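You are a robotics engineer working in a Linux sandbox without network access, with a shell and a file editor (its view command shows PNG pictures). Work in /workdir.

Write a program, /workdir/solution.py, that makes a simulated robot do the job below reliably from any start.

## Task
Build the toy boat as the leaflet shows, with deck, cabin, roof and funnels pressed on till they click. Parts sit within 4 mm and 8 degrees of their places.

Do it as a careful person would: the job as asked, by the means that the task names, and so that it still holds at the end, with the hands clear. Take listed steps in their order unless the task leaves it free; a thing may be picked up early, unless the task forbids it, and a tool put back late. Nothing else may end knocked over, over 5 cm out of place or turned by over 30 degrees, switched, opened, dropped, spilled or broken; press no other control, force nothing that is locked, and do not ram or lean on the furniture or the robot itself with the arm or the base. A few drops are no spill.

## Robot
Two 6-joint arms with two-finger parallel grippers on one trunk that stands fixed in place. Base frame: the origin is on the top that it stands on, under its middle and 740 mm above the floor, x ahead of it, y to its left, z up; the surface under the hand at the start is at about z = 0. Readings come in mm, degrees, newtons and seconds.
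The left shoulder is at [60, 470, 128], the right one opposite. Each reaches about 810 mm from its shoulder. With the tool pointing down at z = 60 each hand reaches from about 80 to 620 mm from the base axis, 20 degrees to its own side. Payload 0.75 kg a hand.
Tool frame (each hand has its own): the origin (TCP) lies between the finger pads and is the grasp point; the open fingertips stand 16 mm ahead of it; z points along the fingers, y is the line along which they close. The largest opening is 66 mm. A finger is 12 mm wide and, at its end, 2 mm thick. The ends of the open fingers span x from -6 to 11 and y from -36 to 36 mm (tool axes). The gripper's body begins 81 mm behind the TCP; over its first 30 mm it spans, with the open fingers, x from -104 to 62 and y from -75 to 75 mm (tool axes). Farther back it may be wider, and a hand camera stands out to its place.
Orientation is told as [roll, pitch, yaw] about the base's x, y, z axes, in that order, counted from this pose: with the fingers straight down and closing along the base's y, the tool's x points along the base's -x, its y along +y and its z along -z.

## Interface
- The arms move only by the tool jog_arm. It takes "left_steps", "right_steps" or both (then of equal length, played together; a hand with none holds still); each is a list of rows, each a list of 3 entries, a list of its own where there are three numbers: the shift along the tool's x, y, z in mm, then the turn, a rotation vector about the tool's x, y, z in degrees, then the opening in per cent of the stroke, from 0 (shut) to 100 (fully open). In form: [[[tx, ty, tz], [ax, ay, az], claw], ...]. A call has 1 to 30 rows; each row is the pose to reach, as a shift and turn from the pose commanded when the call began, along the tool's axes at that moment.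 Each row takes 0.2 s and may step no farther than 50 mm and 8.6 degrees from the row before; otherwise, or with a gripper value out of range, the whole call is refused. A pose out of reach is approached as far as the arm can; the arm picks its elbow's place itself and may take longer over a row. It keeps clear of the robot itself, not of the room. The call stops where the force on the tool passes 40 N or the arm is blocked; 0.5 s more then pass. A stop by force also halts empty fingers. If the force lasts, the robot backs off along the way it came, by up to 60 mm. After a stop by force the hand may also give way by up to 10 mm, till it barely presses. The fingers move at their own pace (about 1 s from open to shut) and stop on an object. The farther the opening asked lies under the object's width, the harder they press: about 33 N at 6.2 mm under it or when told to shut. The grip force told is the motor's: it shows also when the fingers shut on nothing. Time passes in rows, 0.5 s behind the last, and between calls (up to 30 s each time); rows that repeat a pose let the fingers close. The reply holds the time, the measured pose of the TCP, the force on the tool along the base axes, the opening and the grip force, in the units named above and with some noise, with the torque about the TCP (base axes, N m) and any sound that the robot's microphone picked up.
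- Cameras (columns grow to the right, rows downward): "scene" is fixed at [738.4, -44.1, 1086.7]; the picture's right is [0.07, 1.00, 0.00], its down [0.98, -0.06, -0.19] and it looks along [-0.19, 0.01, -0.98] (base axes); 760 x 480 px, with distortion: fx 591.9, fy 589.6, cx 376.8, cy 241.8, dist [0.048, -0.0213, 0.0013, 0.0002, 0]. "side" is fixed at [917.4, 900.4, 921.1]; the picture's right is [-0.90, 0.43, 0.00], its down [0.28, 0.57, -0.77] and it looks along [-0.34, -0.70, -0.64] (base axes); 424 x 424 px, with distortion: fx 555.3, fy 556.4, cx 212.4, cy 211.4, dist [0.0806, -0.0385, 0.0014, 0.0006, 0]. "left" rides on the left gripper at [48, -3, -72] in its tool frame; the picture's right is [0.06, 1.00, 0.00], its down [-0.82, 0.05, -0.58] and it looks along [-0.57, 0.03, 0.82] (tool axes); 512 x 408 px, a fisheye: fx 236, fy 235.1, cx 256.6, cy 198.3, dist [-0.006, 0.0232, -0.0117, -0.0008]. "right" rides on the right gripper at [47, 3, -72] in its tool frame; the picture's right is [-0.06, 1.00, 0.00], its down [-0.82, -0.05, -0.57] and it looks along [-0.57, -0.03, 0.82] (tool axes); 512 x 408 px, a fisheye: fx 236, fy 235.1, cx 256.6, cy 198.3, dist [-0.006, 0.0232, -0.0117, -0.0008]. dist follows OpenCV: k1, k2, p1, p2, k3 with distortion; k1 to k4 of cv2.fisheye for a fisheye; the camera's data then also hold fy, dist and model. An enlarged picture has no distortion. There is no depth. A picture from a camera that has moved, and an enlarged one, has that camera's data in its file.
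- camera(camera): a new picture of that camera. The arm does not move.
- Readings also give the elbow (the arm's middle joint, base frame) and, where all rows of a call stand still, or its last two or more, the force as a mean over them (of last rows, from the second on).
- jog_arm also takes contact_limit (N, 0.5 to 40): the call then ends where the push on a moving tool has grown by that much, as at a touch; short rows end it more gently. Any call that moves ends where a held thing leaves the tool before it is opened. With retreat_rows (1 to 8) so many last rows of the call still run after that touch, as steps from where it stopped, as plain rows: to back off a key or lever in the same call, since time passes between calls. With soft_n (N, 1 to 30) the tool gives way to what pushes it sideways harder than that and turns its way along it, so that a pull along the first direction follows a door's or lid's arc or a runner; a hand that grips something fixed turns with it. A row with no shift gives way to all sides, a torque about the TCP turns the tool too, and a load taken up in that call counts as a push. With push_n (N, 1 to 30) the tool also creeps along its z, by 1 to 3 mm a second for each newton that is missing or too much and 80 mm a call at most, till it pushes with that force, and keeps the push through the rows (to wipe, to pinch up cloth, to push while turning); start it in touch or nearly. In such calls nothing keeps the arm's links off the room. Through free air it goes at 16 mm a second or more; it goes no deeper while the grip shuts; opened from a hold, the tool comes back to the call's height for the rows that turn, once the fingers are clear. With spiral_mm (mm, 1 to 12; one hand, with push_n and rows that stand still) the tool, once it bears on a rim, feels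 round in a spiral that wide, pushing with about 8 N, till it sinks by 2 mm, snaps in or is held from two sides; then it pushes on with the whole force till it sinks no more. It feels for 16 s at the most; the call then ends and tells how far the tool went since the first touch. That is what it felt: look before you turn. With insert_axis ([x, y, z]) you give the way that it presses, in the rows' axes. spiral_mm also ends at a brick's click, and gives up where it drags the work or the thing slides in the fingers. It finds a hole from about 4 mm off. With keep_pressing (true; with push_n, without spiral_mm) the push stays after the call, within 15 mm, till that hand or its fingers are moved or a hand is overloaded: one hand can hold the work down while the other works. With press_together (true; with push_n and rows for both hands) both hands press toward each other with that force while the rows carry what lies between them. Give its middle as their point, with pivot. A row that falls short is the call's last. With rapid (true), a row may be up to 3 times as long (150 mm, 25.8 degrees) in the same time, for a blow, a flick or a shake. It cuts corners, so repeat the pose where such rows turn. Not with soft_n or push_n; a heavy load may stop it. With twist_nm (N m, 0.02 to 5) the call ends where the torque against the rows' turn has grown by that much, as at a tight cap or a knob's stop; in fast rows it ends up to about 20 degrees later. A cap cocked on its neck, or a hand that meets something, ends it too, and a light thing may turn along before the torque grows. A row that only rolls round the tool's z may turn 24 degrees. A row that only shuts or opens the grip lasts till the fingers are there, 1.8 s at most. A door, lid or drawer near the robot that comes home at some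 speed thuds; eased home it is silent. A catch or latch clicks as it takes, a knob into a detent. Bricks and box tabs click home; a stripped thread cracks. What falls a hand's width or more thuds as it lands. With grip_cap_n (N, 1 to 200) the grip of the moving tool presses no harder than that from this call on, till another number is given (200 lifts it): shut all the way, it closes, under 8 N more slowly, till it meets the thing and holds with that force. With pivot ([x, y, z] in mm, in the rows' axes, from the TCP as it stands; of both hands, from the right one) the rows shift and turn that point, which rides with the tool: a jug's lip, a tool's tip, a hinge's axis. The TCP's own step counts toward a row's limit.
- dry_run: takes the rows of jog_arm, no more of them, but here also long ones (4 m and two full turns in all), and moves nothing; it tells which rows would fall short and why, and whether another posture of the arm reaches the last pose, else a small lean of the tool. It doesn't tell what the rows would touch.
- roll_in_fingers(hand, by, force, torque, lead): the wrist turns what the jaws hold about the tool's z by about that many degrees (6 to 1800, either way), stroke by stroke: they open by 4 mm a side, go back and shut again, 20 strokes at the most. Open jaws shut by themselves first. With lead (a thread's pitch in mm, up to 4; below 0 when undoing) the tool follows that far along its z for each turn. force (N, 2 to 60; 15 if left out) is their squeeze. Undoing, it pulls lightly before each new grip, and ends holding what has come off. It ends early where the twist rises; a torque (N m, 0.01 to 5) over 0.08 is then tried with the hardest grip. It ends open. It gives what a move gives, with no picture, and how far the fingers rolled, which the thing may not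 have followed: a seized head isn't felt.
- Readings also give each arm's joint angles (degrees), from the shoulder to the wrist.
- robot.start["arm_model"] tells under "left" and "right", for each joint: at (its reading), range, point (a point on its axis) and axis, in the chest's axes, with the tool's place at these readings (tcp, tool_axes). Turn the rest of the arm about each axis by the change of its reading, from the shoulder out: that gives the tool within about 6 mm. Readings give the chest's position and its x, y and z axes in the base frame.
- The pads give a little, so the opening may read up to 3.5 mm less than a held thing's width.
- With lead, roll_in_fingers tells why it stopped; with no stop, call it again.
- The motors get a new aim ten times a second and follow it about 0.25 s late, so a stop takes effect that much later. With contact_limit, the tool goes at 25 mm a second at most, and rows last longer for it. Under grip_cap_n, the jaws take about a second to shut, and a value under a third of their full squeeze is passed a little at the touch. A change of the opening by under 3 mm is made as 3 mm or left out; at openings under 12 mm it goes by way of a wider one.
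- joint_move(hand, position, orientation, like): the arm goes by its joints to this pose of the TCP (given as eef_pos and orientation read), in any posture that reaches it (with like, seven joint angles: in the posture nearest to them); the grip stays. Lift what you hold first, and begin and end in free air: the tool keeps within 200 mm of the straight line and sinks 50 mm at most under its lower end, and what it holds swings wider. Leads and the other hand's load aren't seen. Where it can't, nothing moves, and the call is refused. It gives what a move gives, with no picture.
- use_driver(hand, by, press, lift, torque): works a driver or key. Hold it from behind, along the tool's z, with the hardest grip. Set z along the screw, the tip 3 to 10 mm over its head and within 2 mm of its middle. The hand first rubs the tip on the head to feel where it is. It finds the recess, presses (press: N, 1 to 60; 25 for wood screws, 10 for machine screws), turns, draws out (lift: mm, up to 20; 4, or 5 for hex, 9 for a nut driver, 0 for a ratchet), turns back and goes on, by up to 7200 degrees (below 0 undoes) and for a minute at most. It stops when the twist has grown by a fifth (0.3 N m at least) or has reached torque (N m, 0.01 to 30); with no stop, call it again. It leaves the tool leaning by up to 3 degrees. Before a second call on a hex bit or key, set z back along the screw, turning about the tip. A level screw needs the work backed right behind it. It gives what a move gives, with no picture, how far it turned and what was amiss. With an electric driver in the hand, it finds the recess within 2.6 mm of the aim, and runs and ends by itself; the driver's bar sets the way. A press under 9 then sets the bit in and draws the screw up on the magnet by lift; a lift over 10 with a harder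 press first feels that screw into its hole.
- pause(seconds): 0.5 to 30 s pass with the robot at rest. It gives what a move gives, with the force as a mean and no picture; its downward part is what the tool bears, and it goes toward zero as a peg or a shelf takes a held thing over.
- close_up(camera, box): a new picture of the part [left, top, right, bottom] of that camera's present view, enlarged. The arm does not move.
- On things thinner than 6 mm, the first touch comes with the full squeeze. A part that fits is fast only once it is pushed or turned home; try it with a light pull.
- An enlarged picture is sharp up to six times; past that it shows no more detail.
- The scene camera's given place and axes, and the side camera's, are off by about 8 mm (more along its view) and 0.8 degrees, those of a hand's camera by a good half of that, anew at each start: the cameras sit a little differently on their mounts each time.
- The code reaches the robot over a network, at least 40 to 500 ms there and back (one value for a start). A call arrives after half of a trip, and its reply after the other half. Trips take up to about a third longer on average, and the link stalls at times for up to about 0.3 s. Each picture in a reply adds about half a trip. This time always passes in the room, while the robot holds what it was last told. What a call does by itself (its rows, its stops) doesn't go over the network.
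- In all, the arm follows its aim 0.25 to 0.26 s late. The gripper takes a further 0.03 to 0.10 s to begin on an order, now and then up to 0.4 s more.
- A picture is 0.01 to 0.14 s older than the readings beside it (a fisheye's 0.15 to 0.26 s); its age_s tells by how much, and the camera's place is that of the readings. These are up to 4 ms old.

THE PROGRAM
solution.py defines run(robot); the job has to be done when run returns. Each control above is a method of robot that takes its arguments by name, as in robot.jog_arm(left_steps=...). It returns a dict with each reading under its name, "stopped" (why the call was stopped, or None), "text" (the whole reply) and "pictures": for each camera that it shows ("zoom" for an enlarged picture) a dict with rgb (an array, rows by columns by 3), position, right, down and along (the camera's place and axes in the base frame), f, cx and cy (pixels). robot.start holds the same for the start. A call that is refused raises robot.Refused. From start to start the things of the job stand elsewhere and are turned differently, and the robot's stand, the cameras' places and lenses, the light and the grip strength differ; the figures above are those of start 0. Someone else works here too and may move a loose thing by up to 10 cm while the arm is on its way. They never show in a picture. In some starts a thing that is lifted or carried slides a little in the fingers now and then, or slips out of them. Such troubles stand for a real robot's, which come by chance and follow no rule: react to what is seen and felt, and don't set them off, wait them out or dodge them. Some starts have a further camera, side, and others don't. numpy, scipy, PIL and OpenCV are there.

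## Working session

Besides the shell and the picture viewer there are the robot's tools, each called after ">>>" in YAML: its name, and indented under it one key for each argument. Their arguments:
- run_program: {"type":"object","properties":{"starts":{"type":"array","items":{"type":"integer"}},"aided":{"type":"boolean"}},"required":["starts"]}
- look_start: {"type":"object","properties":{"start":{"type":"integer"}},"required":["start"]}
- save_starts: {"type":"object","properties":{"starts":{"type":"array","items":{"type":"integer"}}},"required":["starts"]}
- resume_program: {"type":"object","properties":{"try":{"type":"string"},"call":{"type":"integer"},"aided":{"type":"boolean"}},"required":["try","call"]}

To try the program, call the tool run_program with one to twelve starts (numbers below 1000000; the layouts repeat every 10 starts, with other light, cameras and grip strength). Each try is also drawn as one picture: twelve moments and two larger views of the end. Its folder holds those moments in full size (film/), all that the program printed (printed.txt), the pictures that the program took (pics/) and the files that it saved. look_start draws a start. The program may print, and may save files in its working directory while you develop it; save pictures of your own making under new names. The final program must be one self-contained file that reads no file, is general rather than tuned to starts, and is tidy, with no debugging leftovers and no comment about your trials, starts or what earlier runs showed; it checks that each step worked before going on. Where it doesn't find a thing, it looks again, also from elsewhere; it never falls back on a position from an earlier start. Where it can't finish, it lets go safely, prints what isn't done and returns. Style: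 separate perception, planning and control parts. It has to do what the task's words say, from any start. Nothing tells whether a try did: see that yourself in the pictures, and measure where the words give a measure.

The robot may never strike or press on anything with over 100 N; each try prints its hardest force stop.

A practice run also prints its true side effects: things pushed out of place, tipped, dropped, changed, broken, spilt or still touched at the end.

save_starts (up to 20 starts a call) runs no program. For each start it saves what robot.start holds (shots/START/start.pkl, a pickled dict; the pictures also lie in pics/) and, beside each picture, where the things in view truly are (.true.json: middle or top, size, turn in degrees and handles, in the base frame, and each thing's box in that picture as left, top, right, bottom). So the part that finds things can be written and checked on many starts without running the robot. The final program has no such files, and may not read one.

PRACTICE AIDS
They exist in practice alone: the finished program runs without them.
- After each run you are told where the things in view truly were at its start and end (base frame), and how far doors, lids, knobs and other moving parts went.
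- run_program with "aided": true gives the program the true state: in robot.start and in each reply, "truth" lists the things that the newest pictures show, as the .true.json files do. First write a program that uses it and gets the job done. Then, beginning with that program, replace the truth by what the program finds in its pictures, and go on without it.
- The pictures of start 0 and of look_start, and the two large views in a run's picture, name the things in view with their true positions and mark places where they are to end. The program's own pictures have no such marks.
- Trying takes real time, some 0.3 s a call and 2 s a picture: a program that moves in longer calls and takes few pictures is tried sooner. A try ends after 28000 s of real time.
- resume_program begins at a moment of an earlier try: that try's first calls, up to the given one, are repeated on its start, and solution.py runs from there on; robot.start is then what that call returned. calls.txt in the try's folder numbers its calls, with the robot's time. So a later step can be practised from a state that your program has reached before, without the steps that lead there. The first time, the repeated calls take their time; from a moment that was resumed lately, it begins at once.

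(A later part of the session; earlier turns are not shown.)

```bash
cd /workdir && cat src/40_fit.py src/50_world.py
```

```text
# ======================================================================================
# Perception: finding a shape's pose in a picture
# ======================================================================================

def ramp(value, low, high):
    return np.clip((value - low) / (high - low), 0, 1)


class View:
    """A picture with its camera's optics."""

    def __init__(self, picture, cast=(0.03, -0.13)):
        self.rgb = np.asarray(picture["rgb"])[..., :3].astype(np.float32)
        self.size = np.array(self.rgb.shape[1::-1])
        axes = np.array([picture["right"], picture["down"], picture["along"]], float).T
        self.told = pose(Rotation.from_matrix(axes).as_matrix(), picture["position"])
        self.focal = np.array([picture["f"], picture.get("fy") or picture["f"]], float)
        self.centre = np.array([picture["cx"], picture["cy"]], float)
        self.model = picture.get("model")
        self.dist = np.array(picture["dist"], float) if self.model else None
        self.cast = cast
        self.layers = {}

    def project(self, points):
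        x, y, z = np.moveaxis(np.asarray(points), -1, 0)
        k = self.dist
        if self.model == "fisheye":
            radius = np.maximum(np.hypot(x, y), 1e-9)
            angle = np.arctan2(radius, z)
            a2 = angle * angle
            gain = angle * (1 + a2 * (k[0] + a2 * (k[1] + a2 * (k[2] + a2 * k[3])))) / radius
            u, v = x * gain, y * gain
        else:
            u, v = x / np.maximum(z, 1e-3), y / np.maximum(z, 1e-3)
            if self.model:
                r2 = np.minimum(u * u + v * v, 2.0)
                gain = 1 + r2 * (k[0] + r2 * (k[1] + r2 * k[4]))
                u, v = (u * gain + 2 * k[2] * u * v + k[3] * (r2 + 2 * u * u),
                        v * gain + k[2] * (r2 + 2 * v * v) + 2 * k[3] * u * v)
        return np.stack([u, v], -1) * self.focal + self.centre

    def rays(self, pixels):
        """Unit directions in the camera's frame."""
        pixels = np.asarray(pixels, float)
        plane = (pixels - self.centre) / self.focal
        for _ in range(6):
            if self.model == "fisheye":
                angle = np.maximum(np.linalg.norm(plane, axis=-1, keepdims=True), 1e-9)
                rays = np.concatenate([plane * np.sin(angle) / angle, np.cos(angle)], -1)
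            else:
                rays = unit(np.concatenate([plane, np.ones_like(plane[..., :1])], -1))
            plane = plane + (pixels - self.project(rays)) / self.focal
        return rays

    def shows(self, points, margin=4):
        pixels = self.project(points)
        return ((pixels > margin) & (pixels < self.size - 1 - margin)).all(-1) & (unit(points)[..., 2] > 0.5)

    def layer(self, name, make):
        if name not in self.layers:
            self.layers[name] = make()
        return self.layers[name]

    def tones(self):
        """Brightness and two colour differences, scaled so that faint edges weigh alike."""
        def make():
            r, g, b = np.moveaxis(self.rgb, -1, 0)
            tones = np.dstack([(r + g + b) / 3, 1.2 * (r - g), 1.2 * ((r + g) / 2 - b)])
            return cv2.GaussianBlur(tones, (0, 0), 0.7)
        return self.layer("tones", make)

    def chroma(self):
        """Log brightness, and log red and blue over green as they differ from the table top's."""
        def make():
            r, g, b = np.moveaxis(np.log(cv2.GaussianBlur(self.rgb, (0, 0), 0.8) + 4), -1, 0)
            return np.maximum(np.maximum(r, g), b), r - g - self.cast[0], b - g - self.cast[1]
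        return self.layer("chroma", make)

    def likeness(self, paint):
        """How much each pixel looks like that paint, 0 to 1."""
        def make():
            light, red, blue = self.chroma()
            dark = np.percentile(light[::4, ::4], 80) - light
            if paint == BLUE:
                return ramp(blue - red, 0.15, 0.45) * ramp(blue, 0.08, 0.2) * ramp(red, 0.03, -0.05)
            if paint == YELLOW:
                return ramp(-blue, 0.22, 0.5) * ramp(red, -0.1, 0.0) * ramp(red, 0.55, 0.4)
            if paint == RED:
                return ramp(red, 0.25, 0.6) * ramp(blue / np.maximum(red, 0.1), -0.55, -0.35)
            if paint == ORANGE:
                return ramp(red, 0.25, 0.55) * ramp(blue / np.maximum(red, 0.1), -0.25, -0.5)
            if paint == GREEN:
                return ramp(-red, 0.12, 0.35) * ramp(blue, 0.05, -0.1)
            if paint == BLACK:
                return ramp(dark, 0.25, 1.0) * ramp(np.hypot(red, blue), 0.5, 0.35)
            if paint == NAVY:
                return ramp(dark, 0.3, 0.8) * ramp(blue, 0.15, 0.35) * ramp(red, -0.6, -0.4)
            if paint == WHITE:
                return ramp(blue, -0.07, 0.01) * ramp(np.hypot(red, blue), 0.3, 0.18) * ramp(dark, 0.9, 0.5)
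            if paint == GREY:
                return ramp(blue, -0.04, 0.08) * ramp(np.hypot(red, blue), 0.42, 0.3) * ramp(dark, 1.4, 1.0)
            return np.zeros_like(light)
        return self.layer(paint, lambda: make().astype(np.float32))


def sample(image, pixels):
    pixels = np.asarray(pixels, np.float32)
    return cv2.remap(image, pixels[..., 0], pixels[..., 1], cv2.INTER_LINEAR, borderMode=cv2.BORDER_REPLICATE)


class Sighting:
    """A fitted pose in the camera's frame, what the picture tells about it, and how well it fits.

    match: how much of the outline lies on edges; share: how much of the outline is in view
    tint: how well the paint suits inside the outline; colour: how much better than outside it
    """

    def __init__(self, frame, information=np.zeros((6, 6)), match=0.0, share=0.0, tint=0.0, colour=0.0):
        self.frame, self.information = frame, information
        self.match, self.share, self.tint, self.colour = match, share, tint, colour


def edge_candidates(view, outline, frame, reach):
    """The likeliest picture edges across each outline point: offsets in pixels and strengths."""
    pixels, normal, tangent, scale = outline.in_picture(view, frame)
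    steps = np.arange(-reach - 2, reach + 3)
    lines = pixels[:, None] + steps[:, None] * normal[:, None]
    tones = sum(sample(view.tones(), lines + k * tangent[:, None]) for k in (-3, -1.5, 0, 1.5, 3)) / 5
    slope = np.linalg.norm(tones[:, 2:] - tones[:, :-2], axis=2) / 2
    before, here, after = slope[:, :-2], slope[:, 1:-1], slope[:, 2:]
    offsets = steps[2:-2] + np.clip((after - before) / np.maximum(2 * (2 * here - before - after), 1e-6), -0.5, 0.5)
    faint = 0.8 + 0.012 * tones[:, 2:-2, 0]
    strength = (here >= before) * (here > after) * ramp(here / faint, 0.5, 1.5) * (here / (here + 4 * faint))
    paints = np.tile([1.0, 0.0], (len(pixels), 1))
    for paint in set(outline.paint[outline.border]) - {PLAIN}:
        rows = outline.border & (outline.paint == paint)
        inner, outer = (sample(view.likeness(paint), lines[rows, 2:-2] + k * normal[rows, None]) for k in (-3, 3))
        trust, least = (0.5, 0.3) if paint in NEUTRAL else (0.85, 0.05)
        strength[rows] *= 1.5 * np.clip(1 - trust + trust * (inner - outer), least, 1)
        paints[rows] = np.c_[inner[:, reach], (inner - outer)[:, reach]]
    best = np.argsort(-strength, axis=1)[:, :4]
    return np.take_along_axis(offsets, best, 1), np.take_along_axis(strength, best, 1), scale, paints


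def refine(view, shape, frame, expected, doubt, screens=None, reaches=(7, 4, 3)):
    """Fit the outline to the picture's edges, held by an expected pose and its covariance."""
    belief = np.linalg.inv(doubt)
    for reach in reaches:
        outline = Outline(view, shape, frame, screens)
        if len(outline.points) < 12:
            return Sighting(frame)
        offsets, strength, scale, paints = edge_candidates(view, outline, frame, reach)
        slopes = np.c_[outline.normals, np.cross(outline.points, outline.normals)] * scale[:, None]
        softness = (outline.blur * scale) ** 2
        strayed, step = twist_between(expected, frame), np.zeros(6)
        for width in np.geomspace(reach / 2, max(reach / 5, 0.8), 6):
            misses = offsets - (slopes @ step)[:, None]
            odds = strength * np.exp(-misses ** 2 / (2 * (width ** 2 + softness))[:, None])
            odds /= odds.sum(1, keepdims=True) + 0.06
            trust = outline.weight / (2 * width ** 2 + 4 * softness + (0.25 * scale) ** 2)
            information = slopes.T @ (slopes * (trust * odds.sum(1))[:, None])
            pull = slopes.T @ (trust * (odds * offsets).sum(1))
            step = np.linalg.solve(information + belief, pull - belief @ strayed)
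        frame = twisted(frame, step)
    tinted = outline.weight * (outline.border & (outline.paint != PLAIN))
    sighting = Sighting(frame, information, np.average(odds.sum(1), weights=outline.weight + 1e-9),
                        outline.weight.sum() / outline.whole, *np.average(paints, 0, tinted + 1e-9))
    sighting.detail = outline, slopes, trust * odds.sum(1), (odds * misses).sum(1) / (odds.sum(1) + 1e-9)
    return sighting


def evidence(view, paints, grain):
    """Coarse maps for the search, `grain` pixels a cell: edges by direction, and paints."""
    def shrunk(image):
        return cv2.resize(image, None, fx=1 / grain, fy=1 / grain, interpolation=cv2.INTER_AREA)

    def edges():
        fine = max(1, grain // 2)
        tones = cv2.resize(view.tones(), None, fx=1 / fine, fy=1 / fine, interpolation=cv2.INTER_AREA)
        du, dv = cv2.Sobel(tones, -1, 1, 0) / 8, cv2.Sobel(tones, -1, 0, 1) / 8
        uu, uv, vv = (du * du).sum(2), (du * dv).sum(2), (dv * dv).sum(2)
        total = uu + vv + 1e-6
        strength = total / (total + (2 + 0.035 * tones[..., 0]) ** 2)
        maps = []
        for angle in np.arange(8) * np.pi / 8:
            c, s = np.cos(angle), np.sin(angle)
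            aligned = strength * np.clip((c * c * uu + 2 * c * s * uv + s * s * vv) / total, 0, 1) ** 4
            aligned = cv2.dilate(aligned.astype(np.float32), np.ones((2 + (grain > 1),) * 2))
            maps.append(cv2.resize(aligned, shrunk(view.rgb[..., 0]).shape[::-1], interpolation=cv2.INTER_AREA))
        return np.array([cv2.GaussianBlur(m, (0, 0), 0.7) for m in maps])

    tints = {p: view.layer((p, grain), lambda: cv2.GaussianBlur(shrunk(view.likeness(p)), (0, 0), 0.7)) for p in paints}
    return view.layer(("edges", grain), edges), tints


class Template:
    """A few points of an outline, to judge quickly how well each of many poses suits a picture."""

    def __init__(self, view, outline, frame, count):
        self.view, self.random = view, np.random.default_rng(len(outline.points))
        marks = np.cumsum(outline.weight) / outline.weight.sum()
        chosen = np.searchsorted(marks, (np.arange(count) + 0.5) / count)
        self.pixels, self.across, _, self.scale = (values[chosen] for values in outline.in_picture(view, frame))
        self.points, self.normals = outline.points[chosen], outline.normals[chosen]
        self.paint = np.where(outline.border, outline.paint, PLAIN)[chosen]
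        self.bins = np.round(np.arctan2(self.across[:, 1], self.across[:, 0]) * 8 / np.pi).astype(int) % 8

    def scores(self, placed, grain, neutral):
        """One score for each copy of the points, placed in the camera's frame.

        `neutral` is the weight of paints that light and shade can mimic.
        """
        edges, tints = evidence(self.view, set(self.paint) - {PLAIN}, grain)
        cells = (self.view.project(placed) + 0.5) / grain
        limit = np.array(edges.shape[:0:-1]) - 1
        whole = np.clip(cells, 0, limit).astype(int)
        total = edges[self.bins, whole[..., 1], whole[..., 0]].sum(1)
        for tint, image in tints.items():
            rows = self.paint == tint
            inner, outer = (np.clip(cells[:, rows] + k * self.across[rows], 0, limit).astype(int) for k in (-1.5, 1.5))
            contrast = image[inner[..., 1], inner[..., 0]] - image[outer[..., 1], outer[..., 0]]
            total += (neutral if tint in NEUTRAL else 1.5) * contrast.sum(1)
        return total / len(self.points)


def search(view, shape, expected, doubt, screens=None, keep=3):
    """The poses within the doubt whose outlines suit the picture best, from coarse to fine."""
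    outline = Outline(view, shape, expected, screens, gap=2.0)
    if len(outline.points) < 12:
        return []
    template = Template(view, outline, expected, 140)
    points, normals, random = template.points, template.normals, template.random
    root = np.linalg.cholesky(doubt)
    slopes = np.c_[normals, np.cross(points, normals)] * template.scale[:, None] @ root
    sways, modes = np.linalg.eigh(slopes.T @ slopes / len(points))
    sways, root = np.sqrt(np.maximum(sways, 1e-9)), root @ modes
    extent = np.sqrt(max(np.linalg.eigvalsh(np.cov(template.pixels.T))[0], 1))

    def scores(draws, grain):
        twists = draws @ root.T
        moved = points @ Rotation.from_rotvec(twists[:, 3:]).as_matrix().transpose(0, 2, 1) + twists[:, None, :3]
        return template.scores(carry(expected, moved), grain, 0.5) - 0.004 * (draws ** 2).sum(1)

    grain = int(2 ** np.clip(np.round(np.log2(min(sways[-1] / 2, extent / 3))), 1, 4))
    draws = 1.3 * random.standard_normal((2500, 6))
    while True:
        for _ in range(2):
            order = np.argsort(-scores(draws, grain))[:400]
            leaders = []
            while len(order) and len(leaders) < 12:
                leaders.append(draws[order[0]])
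                order = order[np.linalg.norm((draws[order] - leaders[-1]) * sways, axis=1) > 1.2 * grain]
            stride = np.minimum(0.7 * grain / sways, 0.6)
            draws = np.vstack([leaders, np.repeat(leaders, 60, axis=0) + stride * random.standard_normal((60 * len(leaders), 6))])
        if grain <= 2:
            return [twisted(expected, root @ leader) for leader in leaders[:keep]]
        grain //= 2


def scan(view, eye, shape, rests, area, ground, neutral):
    """The likeliest poses of a shape that lies somewhere in an area, each with its score and doubt.

    The rests are its poses on a floor at the origin, up to 15 degrees apart; `eye` is the camera's
    pose, and `ground` tells the floor's height at places, or NaN where there is no room.
    """
    radius = max(np.linalg.norm(carry(rest, shape.cloud())[:, :2], axis=1).max() for rest in rests)
    pitch, to_camera = np.clip(radius / 6, 2.5, 8), inverse(eye)
    count = int(7 * DEG * radius / pitch) + 1
    sways = (np.arange(count) - (count - 1) / 2) * 15 * DEG / count
    spots = np.mgrid[area[0]:area[1]:pitch, area[2]:area[3]:pitch, 0:1].reshape(3, -1).T
    spots[:, 2] = ground(spots)
    spots = spots[view.shows(carry(to_camera, spots), 10)]
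    cells = np.floor((spots[:, :2] - area[::2]) / (0.33 * eye[2, 3])) @ (1, 100)
    found = []
    for cell in np.unique(cells):
        places = spots[cells == cell]
        middle, offsets = shift(*places.mean(0)), (places @ eye[:3, :3]).astype(np.float32)
        grain = max(2, round(pitch * view.focal[0] / np.linalg.norm(middle[:3, 3] - eye[:3, 3])))
        for rest in rests:
            frame = to_camera @ middle @ rest
            template = Template(view, Outline(view, shape, frame, gap=2.0, clipped=False), frame, 64)
            for swayed in (upright((0, 0, 0), sway) @ rest for sway in sways):
                points = carry(to_camera @ swayed, template.points).astype(np.float32)
                scores = template.scores(points + offsets[:, None], grain, neutral)
                for _ in range(3):
                    best = scores.argmax()
                    found.append((scores[best], shift(*places[best]) @ swayed))
                    scores[np.linalg.norm(places - places[best], axis=1) < radius] = -np.inf
    found.sort(key=lambda entry: -entry[0])
    leaders = []
    for score, frame in found:
        if len(leaders) == 12 or score < 0.45 * found[0][0]:
            break
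        steps = [twist_between(other, frame) for _, other, _ in leaders]
        if all(np.linalg.norm(step[:3]) > 0.6 * radius or np.linalg.norm(step[3:]) > 35 * DEG for step in steps):
            leaders.append((score, frame, resting_spread(frame, pitch, 6, 2.5, 1)))
    return leaders


def locate(view, shape, expected, doubt, screens=None):
    """The best fit of the shape near an expected pose in the camera's frame."""
    starts = search(view, shape, expected, doubt, screens)
    sightings = [refine(view, shape, start, expected, doubt, screens, (6, 4)) for start in starts + [expected]]
    best = max(sightings, key=lambda s: s.match + 0.5 * s.colour - 0.004 * oddness(twist_between(expected, s.frame), doubt))
    return refine(view, shape, best.frame, expected, doubt, screens, (4, 3))



# ======================================================================================
# Perception: one filter over the poses of the parts, the hands and the cameras
# ======================================================================================

STRAIGHTEST = 12 * DEG


class Body:
    """Something whose pose is estimated relative to a parent, or to the base if it has none."""

    def __init__(self, name):
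        self.name, self.parent, self.local, self.slot = name, None, np.eye(4), None

    @property
    def pose(self):
        return self.local if self.parent is None else self.parent.pose @ self.local

    def own_slope(self):
        return np.eye(6)

    def nudge(self, change):
        self.local = twisted(self.local, change)

    def rides_on(self, other):
        return self is other or (self.parent is not None and self.parent.rides_on(other))


class Linkage(Body):
    """An arm's joints.  Its estimated state is how far each joint truly is from its reading."""

    TURNING = [0, 1, 3, 4, 5, 6]

    def __init__(self, name, model, chest):
        super().__init__(name)
        self.home = np.radians(model["at"])[self.TURNING]
        self.limits = np.radians(model["range"])[self.TURNING]
        self.points = carry(chest, model["point"])[self.TURNING]
        self.axes = unit(np.array(model["axis"])[self.TURNING] @ chest[:3, :3].T)
        self.tool = chest @ pose(Rotation.from_matrix(np.array(model["tool_axes"]).T).as_matrix(), model["tcp"])
        self.shoulder, elbow, wrist = self.points[[1, 2, 4]]
        self.lengths = np.linalg.norm([elbow - self.shoulder, wrist - elbow, self.tool[:3, 3] - wrist], axis=1)
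        self.joints, self.offsets, self.reading = self.home, np.zeros(6), self.tool

    def forward(self, joints):
        """The tool's pose, and its twist for a turn of each joint."""
        frame, axes, points = np.eye(4), np.zeros((6, 3)), np.zeros((6, 3))
        for k in range(6):
            axes[k], points[k] = frame[:3, :3] @ self.axes[k], carry(frame, self.points[k])
            rotation = turn(self.axes[k] * (joints[k] - self.home[k]))
            frame = frame @ pose(rotation, self.points[k] - rotation @ self.points[k])
        frame = frame @ self.tool
        return frame, np.c_[np.cross(axes, frame[:3, 3] - points) @ frame[:3, :3], axes @ frame[:3, :3]].T

    def solve(self, target, joints):
        """The joints near those given that bring the model's tool as close to the target as they can."""
        weights = np.r_[1, 1, 1, 300, 300, 300]
        for _ in range(25):
            frame, slope = self.forward(joints)
            slope, miss = slope * weights[:, None], twist_between(frame, target) * weights
            step = np.linalg.solve(slope.T @ slope + 25 * np.eye(6), slope.T @ miss)
            if joints[2] + step[2] < STRAIGHTEST:
                step = np.linalg.solve(slope.T @ slope + np.diag([25, 25, 1e12, 25, 25, 25]), slope.T @ miss)
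                step[2] = (STRAIGHTEST - joints[2]) / 2
            joints = joints + step * min(1, 0.3 / (np.abs(step).max() + 1e-12))
            if np.abs(step).max() < 1e-5:
                break
        return joints

    def moved(self, change):
        """What the tool's pose would read after that change of the joints."""
        return self.reading @ inverse(self.forward(self.joints)[0]) @ self.forward(self.joints + change)[0]

    def take(self, reading, joints):
        self.reading, self.joints = reading, self.solve(reading, joints)
        self.nudge(0)

    def own_slope(self):
        return self.slope

    def nudge(self, change):
        self.offsets = self.offsets + change
        self.local, self.slope = self.moved(self.offsets), self.forward(self.joints + self.offsets)[1]


class World:
    """A Kalman filter whose state is a twist for each body."""

    def __init__(self):
        self.bodies, self.covariance = [], np.zeros((0, 0))

    def put(self, body, parent, local, doubt):
        """Start a body's estimate afresh."""
        if body.slot is None:
            body.slot = slice(len(self.covariance), len(self.covariance) + 6)
            self.bodies.append(body)
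            self.covariance = np.pad(self.covariance, (0, 6))
        body.parent, body.local = parent, local
        self.covariance[body.slot] = self.covariance[:, body.slot] = 0
        self.loosen(body, doubt)
        return body

    def loosen(self, body, doubt):
        self.covariance[body.slot, body.slot] += doubt

    def fade(self, body, kept, doubt):
        """Let a body's offset from its parent drift back to nothing, give or take the doubt."""
        body.local = twisted(np.eye(4), kept * twist_between(np.eye(4), body.local))
        self.covariance[body.slot] *= kept
        self.covariance[:, body.slot] *= kept
        self.loosen(body, (1 - kept ** 2) * doubt)

    def slope(self, body):
        slope = np.zeros((6, len(self.covariance)))
        if body is not None:
            if body.parent is not None:
                slope = twist_map(inverse(body.local)) @ self.slope(body.parent)
            slope[:, body.slot] += body.own_slope()
        return slope

    def relative(self, body, base=None):
        """A body's pose in the frame of another, that pose's slope over the state, and its doubt."""
        frame = body.pose if base is None else inverse(base.pose) @ body.pose
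        slope = self.slope(body) - twist_map(inverse(frame)) @ self.slope(base)
        return frame, slope, slope @ self.covariance @ slope.T + spread(1e-3, 1e-4)

    def attach(self, body, parent):
        """From now on the body moves with that parent."""
        frame, slope, _ = self.relative(body, parent)
        change = np.eye(len(self.covariance))
        change[body.slot] = slope
        self.covariance = change @ self.covariance @ change.T
        body.parent, body.local = parent, frame

    def absorb(self, slope, doubt, information, pull):
        """Take in a measurement of a relative pose; `pull` is its information times its surprise."""
        belief = np.linalg.inv(doubt)
        after = np.linalg.inv(belief + information)
        gain = self.covariance @ slope.T @ belief
        self.covariance -= gain @ (doubt - after) @ gain.T
        self.covariance = (self.covariance + self.covariance.T) / 2
        change = gain @ after @ pull
        for body in self.bodies:
            body.nudge(change[body.slot])

    def tell(self, body, base, frame, doubt):
        """Take in that a body is at a pose in the frame of `base`, give or take the doubt."""
        expected, slope, own = self.relative(body, base)
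        information = np.linalg.inv(doubt)
        self.absorb(slope, own, information, information @ twist_between(expected, frame))
```

```bash
cd /workdir && cat src/52_kit.py src/55_eyes.py
```

```text
# ======================================================================================
# The kit, as the leaflet shows it
# ======================================================================================

DECK_Z, ROOF_Z, FUNNEL_Z = 36.6, 79.5, 89.8
WORK_AREA = np.array([322, 700, -500, 350])
ANY_WAY = np.arange(24) * 15 * DEG
CROSSWISE, LENGTHWISE = ANY_WAY[::12], ANY_WAY[6::12]


class Thing(Body):
    """A body with a shape.  `period` is the turn after which it looks the same, 0 if it is round."""

    def __init__(self, name, shape, period):
        super().__init__(name)
        self.shape, self.period, self.known, self.riders, self.searches = shape, period, False, [], 0
        self.foot = shape.skin[..., 2].min()

    def cloud(self):
        """Points on it and on what is fitted to it."""
        return np.vstack([self.shape.cloud()] + [carry(part.seat, part.shape.cloud()) for part in self.riders])

    def rests(self):
        """Its poses on a floor at the origin, a few degrees apart."""
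        return [upright((0, 0, -self.foot), heading) for heading in ANY_WAY[ANY_WAY < max(self.period - 1e-6, 1e-6)]]

    def covers(self, places):
        """Which places lie within its outline as seen from above."""
        ring = cv2.convexHull(carry(self.pose, self.shape.cloud())[:, :2].astype(np.float32))[:, 0]
        outward = (np.roll(ring, -1, axis=0) - ring)[:, ::-1] * (1, -1)
        return (np.asarray(places)[..., :2] @ outward.T <= (ring * outward).sum(1)).all(-1)


class Hold:
    """A point of a part to be between the fingertips, the part's width there, and the hand's headings."""

    def __init__(self, pinch, width, headings=CROSSWISE):
        self.pinch, self.width, self.headings = np.array(pinch, float), width, headings

    def fills(self, opening):
        """Whether fingers that have shut to this opening can be holding the part."""
        return max(0.5, self.width - 6) < opening < self.width + 2.5


class Part(Thing):
    """A part, its seat in the hull's frame, and how it is held and put on.

    holds: those by which it is put on; handles: further ones that serve to move it about
    depth: how far it sinks from the first touch to its seat; clicks: whether it is pressed on
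    turns: the turns about its upright axis with which it may sit on its seat
    snug: whether its seat has no chamfer to guide it; stands: whether it can be left on the table
    """

    def __init__(self, name, shape, support, seat, period, hold, depth, clicks=False):
        super().__init__(name, shape, period)
        self.support, self.seat, self.holds, self.handles = support, shift(seat[0], 0, seat[1]), [hold], []
        self.turns = np.arange(0, 2 * np.pi - 1e-6, period) if period else ANY_WAY
        self.depth, self.clicks, self.snug, self.stands = depth, clicks, False, True
        self.seated, self.clicked, self.home = False, False, None

    def target(self):
        """Where its seat is now."""
        return self.support.pose @ inverse(self.support.seat) @ self.seat

    def miss(self):
        """How far it is from its seat, as a twist."""
        return twist_between(self.target(), self.pose)

    def sits(self):
        """Whether its middle is well within the task's limits of its place."""
        middle = shift(0, 0, (self.foot + self.shape.cloud()[:, 2].max()) / 2)
        miss = twist_between(self.target() @ middle, self.pose @ middle)
        return np.linalg.norm(miss[:3]) < 3.2 and np.linalg.norm(miss[3:]) < 6.5 * DEG


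def make_kit():
    """The hull, and then the other parts in the order of the leaflet's steps."""
    half, whole, top = np.pi, 2 * np.pi, DECK_Z + DECK_TOP
    hull = Part("hull", hull_shape(), None, (0, 0), whole, Hold((0, 33, 33), 4), 0)
    hull.holds.append(Hold((0, -33, 33), 4))
    hull.handles = [Hold((-102.6, 0, 33), 4.5, LENGTHWISE)] + [Hold((-62, y, 33), 4) for y in (33, -33)]
    weights = [Part(name, ballast_shape(), hull, (x, FLOOR_Z), half, Hold((0, 0, 15), 16), 7)
               for name, x in zip(("aft weight", "fore weight"), POCKETS_X)]
    for weight in weights:
        weight.snug, weight.handles = True, [Hold((0, 0, 15), 30, LENGTHWISE)]
    axle = Part("axle", axle_shape(), hull, (NOTCH_X, 29), half, Hold((0, 0, 0), 12), 14)
    axle.seat = axle.seat @ upright((0, 0, 0), np.pi / 2)
    deck = Part("deck", deck_shape(), hull, (0, DECK_Z), whole, Hold((-10, 0, 16.5), 29.5), 4, True)
    cabin = Part("cabin", cabin_shape(), deck, (CABIN_X, top), half, Hold((0, 0, 21), 40), 13, True)
    roof = Part("roof", roof_shape(), cabin, (CABIN_X, ROOF_Z), half, Hold((0, 0, 6), 50), 4.5, True)
    roof.handles = [Hold((x, 0, 17.5), 9.8, ANY_WAY) for x in (-PEG_X, PEG_X)]
    funnels = [Part(name, funnel_shape(), roof, (CABIN_X + x, FUNNEL_Z), 0, Hold((0, 0, 20), 21, ANY_WAY), 11.5, True)
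               for name, x in (("aft funnel", -PEG_X), ("fore funnel", PEG_X))]
    buoys = [Part(name, buoy_shape(paint), deck, (POST_X, top + z), 0, Hold((0, 0, 5.5), 32.5, ANY_WAY), 27 - z)
             for name, paint, z in (("orange buoy", ORANGE, 0), ("white buoy", WHITE, 10))]
    captain = Part("captain", captain_shape(), deck, (CUP_X, top), 0, Hold((0, 0, 17), 17.7, ANY_WAY), 8.5)
    mast = Part("mast", mast_shape(), deck, (SOCKET_X, top), 0, Hold((0, 0, 55), 18.6, ANY_WAY), 15.5)
    captain.turns, mast.stands = np.zeros(1), False
    return [hull, *weights, axle, deck, cabin, roof, *funnels, *buoys, captain, mast]


class Table:
    """The trays and the parts."""

    def __init__(self):
        tray = tray_shape()
        tray.points = tray.cloud()[tray.cloud()[:, 2] > TRAY_RIM - 1]
        self.trays, self.parts = [Thing("tray", tray, np.pi) for _ in range(2)], make_kit()
        self.hull, self.deck = self.parts[0], self.named("deck")

    def named(self, name):
        return next(part for part in self.parts if part.name == name)

    def loose(self):
        """The hull and the parts that are not on it yet."""
        return [part for part in self.parts if not part.seated]

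    def waiting(self):
        """The parts that are still to go on, in their order."""
        return self.loose()[1:]

    def mark(self, part, seated):
        """Note whether a part is on the boat, which is held by the topmost part that can bear it."""
        hull, part.seated = self.hull, seated
        hull.riders = [rider for rider in self.parts if rider.seated]
        if seated and part.clicks and part.period:
            hull.holds, hull.handles = [Hold(carry(part.seat, hold.pinch), hold.width) for hold in part.holds], []

    def standing(self, apart=None):
        """The things whose places are known, but for one, with their poses."""
        return [(thing, thing.pose) for thing in self.trays + self.loose() if thing.known and thing is not apart]

    def ground(self, places):
        """The height of what a loose part would lie on at these places."""
        height = np.zeros(np.shape(places)[:-1])
        for thing, level in [(tray, TRAY_FLOOR) for tray in self.trays] + [(self.hull, FLOOR_Z)]:
            if thing.known:
                height[thing.covers(places)] = DECK_Z + DECK_TOP if thing is self.hull and self.deck.seated else level
        return height

    def rivals(self, thing):
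        """The known things that leave no room for this one where they are."""
        floors = [self.hull] + [self.deck] * self.deck.seated
        rivals = self.trays if thing in self.trays else [part for part in self.parts if part not in floors]
        return [rival for rival in rivals if rival.known and not rival.rides_on(thing)]

    def haunts(self, thing):
        """Where to search for a thing: where it last was, on the trays and between them."""
        last = [thing.pose[:2, 3]] * (thing.slot is not None)
        return last + [tray.pose[:2, 3] for tray in self.trays if tray.known] + [WORK_AREA.reshape(2, 2).mean(1)]

    def square_heading(self, place):
        """The heading of a round part that stands as it was packed: square to its tray, face outward."""
        trays = [tray for tray in self.trays if tray.known and tray.covers(place)]
        return heading_of(trays[0].pose) % np.pi if trays else np.pi / 2


# ======================================================================================
# Perception: taking pictures, and looking for things in them
# ======================================================================================

FIT_FLOOR = spread(0.12, 0.12)
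AROUND = np.vstack([np.eye(3), -np.eye(3)])
FAIR, PLAIN_TO_SEE = 1.05, 1.55


def merit_of(sighting):
    """How sure it is that a sighting shows the thing, from its edges and its colour."""
    return sighting.match + sighting.colour if sighting.match > 0.64 and sighting.share > 0.35 else 0.0


def recognised(sighting):
    """Whether a sighting in a close view does show the thing."""
    return sighting.tint > 0.3 and sighting.match > 0.72 - 0.15 * sighting.colour


class Camera(Body):
    """A fixed camera, or one that rides on an arm's hand."""

    def __init__(self, name, picture, world, arm=None):
        super().__init__(name)
        self.whole, self.arm = View(picture), arm
        if arm is None:
            world.put(self, None, self.whole.told, spread((8, 8, 14), 0.8))
        else:
            world.put(self, arm.hand, inverse(arm.linkage.reading) @ self.whole.told, spread(4, 0.45))
        self.whole.cast = self.table_colour()

    def table_colour(self):
        """Log red and blue over green of the bare table top between the trays."""
        spots = carry(inverse(self.pose), np.mgrid[340:690:6, -190:60:6, 0:1].reshape(3, -1).T)
        pixels = self.whole.project(spots[self.whole.shows(spots)])
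        if len(pixels) < 100:
            return self.whole.cast
        red, green, blue = np.log(sample(self.whole.rgb, pixels[None])[0] + 4).T
        lit = green > np.percentile(green, 85) - 0.25
        return np.median((red - green)[lit]), np.median((blue - green)[lit])

    def box_round(self, points):
        """A box of the whole picture that holds these points of the base frame."""
        pixels = self.whole.project(carry(inverse(self.pose), points))
        low, high = (np.clip(p, 0, self.whole.size) for p in (pixels.min(0), pixels.max(0)))
        aspect = self.whole.size / self.whole.size.max() if self.arm is None else np.ones(2)
        half = np.minimum(aspect * max(((high - low) / aspect).max() / 2, 45), self.whole.size / 2)
        middle = np.clip((low + high) / 2, half, self.whole.size - half)
        return np.round(np.r_[middle - half, middle + half]).astype(int).tolist()


class Eyes:
    """Takes pictures and feeds what they show to the filter."""

    def __init__(self, robot, world, arms, table):
        self.robot, self.world, self.table = robot, world, table
        pictures = robot.start["pictures"]
        self.fixed = [Camera(name, pictures[name], world) for name in ("scene", "side") if name in pictures]
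        for arm in arms:
            arm.camera = Camera(arm.side, pictures[arm.side], world, arm)

    def shoot(self, camera, points=None):
        """A picture, enlarged to these points of the base frame if they fill little of it."""
        box = None if points is None else camera.box_round(points)
        if box is None or box[2] - box[0] > (0.62 if camera.arm else 0.9) * camera.whole.size[0]:
            picture = self.robot.camera(camera=camera.name)["pictures"][camera.name]
        else:
            picture = self.robot.close_up(camera=camera.name, box=box)["pictures"]["zoom"]
        return View(picture, camera.whole.cast)

    def tiles(self, camera, area=WORK_AREA):
        """Pictures of an area's two halves, with the areas that they cover."""
        x0, x1, y0, y1 = area
        areas = np.array([(x0, x1, y0, 0.4 * y0 + 0.6 * y1), (x0, x1, 0.6 * y0 + 0.4 * y1, y1)])
        return [(self.shoot(camera, [(x, y, z) for x in a[:2] for y in a[2:] for z in (0, 50)]), a) for a in areas]

    def surround(self, body, camera, points, margin=4.0):
        """Base-frame points round these points of a body, as far out as its pose is in doubt."""
        doubt = self.world.relative(body, camera)[2]
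        margin += 2.5 * np.sqrt(np.diag(doubt)[:3].max())
        return carry(body.pose, (np.asarray(points)[:, None] + margin * AROUND).reshape(-1, 3))

    def screens(self, camera, view, apart):
        """All that can hide something in this view, but for the parts set `apart`."""
        screens, frame = Shape(), inverse(camera.pose)
        for part in self.table.parts:
            if part.known and part not in apart and view.shows(carry(frame @ part.pose, part.shape.cloud()[::9]), -30).any():
                screens.add(part.shape, frame @ part.pose)
        if camera.arm:
            screens.add(finger_shape(camera.arm.width, 1.2), frame @ camera.arm.hand.pose)
        return screens

    def group(self, thing):
        """The parts that are looked for together with a thing, and their shape."""
        group, shape = [thing] + thing.riders, Shape()
        for part in group:
            shape.add(part.shape, inverse(thing.pose) @ part.pose)
        return group, shape

    def sight(self, camera, view, body, slack=1.0):
        """Fit a body near where it is expected; the slack widens the search."""
        group, shape = self.group(body)
        expected, _, doubt = self.world.relative(body, camera)
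        doubt = 3 * doubt + spread(0.5 * slack, 0.6 * slack)
        sighting = locate(view, shape, expected, doubt, self.screens(camera, view, group))
        sighting.pull = (np.linalg.inv(doubt) + sighting.information) @ twist_between(expected, sighting.frame)
        return sighting

    def believe(self, camera, body, sighting):
        """Take in a fit; if it is far from what was expected, it is the body that has moved."""
        damping = np.linalg.inv(np.eye(6) + sighting.information @ FIT_FLOOR)
        information, pull = damping @ sighting.information, damping @ sighting.pull
        _, slope, doubt = self.world.relative(body, camera)
        change = np.linalg.solve(np.linalg.inv(doubt) + information, pull)
        if oddness(change, doubt) > 25:
            self.world.loosen(body, 4 * np.outer(change, change))
            doubt = self.world.relative(body, camera)[2]
        self.world.absorb(slope, doubt, information, pull)

    def measure(self, camera, view, body):
        """Find a body in a view and take that in.  Returns whether it was there, None if it is hidden."""
        sighting = self.sight(camera, view, body)
        if sighting.share < 0.025:
            return None
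        if sighting.match < 0.66 and sighting.share > 0.15:
            wider = self.sight(camera, view, body, 8.0)
            sighting = wider if wider.match > sighting.match + 0.08 else sighting
        if sighting.match > 0.55:
            self.believe(camera, body, sighting)
        return bool(sighting.match > 0.55)

    def look_at(self, camera, part):
        """Measure a part in a new picture.  Returns whether it was there."""
        return self.measure(camera, self.shoot(camera, self.surround(part, camera, part.cloud()[::7])), part)

    def look_at_seat(self, camera, part, margin):
        """Measure a part and the boat round its seat in one picture.  Returns whether each was there."""
        cloud, hull = part.cloud()[::7], self.table.hull
        seat = carry(inverse(part.support.seat) @ part.seat, cloud)
        view = self.shoot(camera, np.vstack([self.surround(part, camera, cloud), self.surround(part.support, camera, seat, margin)]))
        order = (hull, part.support, part) if part.rides_on(hull) else (part, hull, part.support)
        seen = {body: self.measure(camera, view, body) for body in dict.fromkeys(order)}
        return bool(seen.pop(part)), True in seen.values() or False not in seen.values()

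    def close_view(self, camera, frame, thing):
        """An enlarged picture of a thing that may be at this pose."""
        return self.shoot(camera, carry(frame, thing.cloud()[::7, None] + 14 * AROUND).reshape(-1, 3))

    def confirm(self, camera, tiles, thing):
        """Whether a thing still is about where it was; where the tiles leave a doubt, a close view decides."""
        view = min(tiles, key=lambda tile: abs(tile[1][2:].mean() - thing.pose[1, 3]))[0]
        sighting = self.sight(camera, view, thing, 3.0)
        if sighting.share < 0.35 or merit_of(sighting) > FAIR:
            return True
        return recognised(self.sight(camera, self.close_view(camera, thing.pose, thing), thing, 3.0))

    def on_seat(self, camera, part):
        """Look for a part on its seat.  Returns whether it is there, or None if the seat is hidden."""
        self.world.put(part, part.support, inverse(part.support.seat) @ part.seat, spread(1.2, 1.6))
        view = self.close_view(camera, part.pose, part)
        self.measure(camera, view, self.table.hull)
        sighting = self.sight(camera, view, part, 3.0)
        if sighting.share < 0.2:
            return None
        if recognised(sighting):
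            self.believe(camera, part, sighting)
        return recognised(sighting)

    def room_for(self, camera, view, thing):
        """A function that tells the floor's height at places, or NaN where the view shows another thing."""
        frame, taken = inverse(camera.pose), np.zeros(view.size[::-1], np.uint8)
        for rival in self.table.rivals(thing):
            points = carry(frame @ rival.pose, rival.shape.cloud())
            if view.shows(points).any():
                cv2.fillConvexPoly(taken, cv2.convexHull(view.project(points[view.shows(points)]).astype(np.int32)), 1)

        def ground(places):
            height = self.table.ground(places) * (thing not in self.table.trays)
            pixels = view.project(carry(frame, np.c_[places[:, :2], height + 5]))
            columns, rows = np.clip(pixels, 0, view.size - 1).astype(int).T
            return np.where(taken[rows, columns], np.nan, height)
        return ground

    def candidates(self, camera, tiles, thing, neutral):
        """Fits of a thing at the likeliest places in these pictures, each with its rest and doubt."""
        eye, (group, shape) = camera.pose, self.group(thing)
        options = [(*option, view) for view, area in tiles for option in
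                   scan(view, eye, shape, thing.rests(), area, self.room_for(camera, view, thing), neutral)]
        for _, frame, doubt, view in sorted(options, key=lambda option: -option[0])[:8]:
            sighting = locate(view, shape, inverse(eye) @ frame, doubt, self.screens(camera, view, group))
            if not any(rival.covers((eye @ sighting.frame)[:3, 3]) for rival in self.table.rivals(thing)):
                yield sighting, frame, doubt

    def seek(self, camera, tiles, thing):
        """Look for a thing all over these pictures, by its colour and then by its edges alone."""
        thing.known, (group, shape) = False, self.group(thing)
        for neutral in (1.5, 0.0):
            doubtful = []
            for sighting, frame, doubt in self.candidates(camera, tiles, thing, neutral):
                if merit_of(sighting) > PLAIN_TO_SEE:
                    return self.adopt(camera, thing, sighting, frame)
                if sighting.match > 0.5 and sighting.share > 0.5:
                    doubtful.append((sighting, frame, doubt))
            for rough, frame, doubt in sorted(doubtful, key=lambda fit: -fit[0].match - neutral * fit[0].colour)[:3]:
                view = self.close_view(camera, camera.pose @ rough.frame, thing)
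                sighting = locate(view, shape, rough.frame, doubt, self.screens(camera, view, group))
                if recognised(sighting):
                    return self.adopt(camera, thing, sighting, frame)

    def adopt(self, camera, thing, sighting, rest):
        """Start a thing's estimate from a sighting of it that lies as in `rest`."""
        seen = camera.pose @ sighting.frame
        if not thing.period and lean_of(rest) < 10 * DEG:
            heading = heading_of(thing.pose) if thing.slot else self.table.square_heading(seen[:3, 3])
            spin = upright((0, 0, 0), heading - heading_of(seen))
            seen, rest, sighting.frame = seen @ spin, rest @ spin, sighting.frame @ spin
            sighting.information = twist_map(spin).T @ sighting.information @ twist_map(spin)
        frame = upright((0, 0, 0), heading_of(seen @ inverse(rest))) @ rest
        frame[:2, 3] = seen[:2, 3]
        self.world.put(thing, None, frame, resting_spread(frame, 40, 20))
        sighting.pull = sighting.information @ twist_between(inverse(camera.pose) @ frame, sighting.frame)
        self.believe(camera, thing, sighting)
        thing.known = True

    def find_fingers(self, arm):
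        """Learn where the hand's camera sits from where it sees the fingers."""
        camera, shape = arm.camera, finger_shape(arm.width)
        view = self.shoot(camera, self.surround(arm.hand, camera, [(3, y * arm.width / 2, z) for y in (1, -1) for z in (16, -15)]))
        expected, _, doubt = self.world.relative(arm.hand, camera)
        doubt = doubt + twist_map(camera.local) @ spread(0.5, 0.1) @ twist_map(camera.local).T
        sighting = locate(view, shape, expected, doubt)
        if sighting.match > 0.45:
            sighting.pull = (np.linalg.inv(doubt) + sighting.information) @ twist_between(expected, sighting.frame)
            self.believe(camera, arm.hand, sighting)
        return sighting.match > 0.45
```

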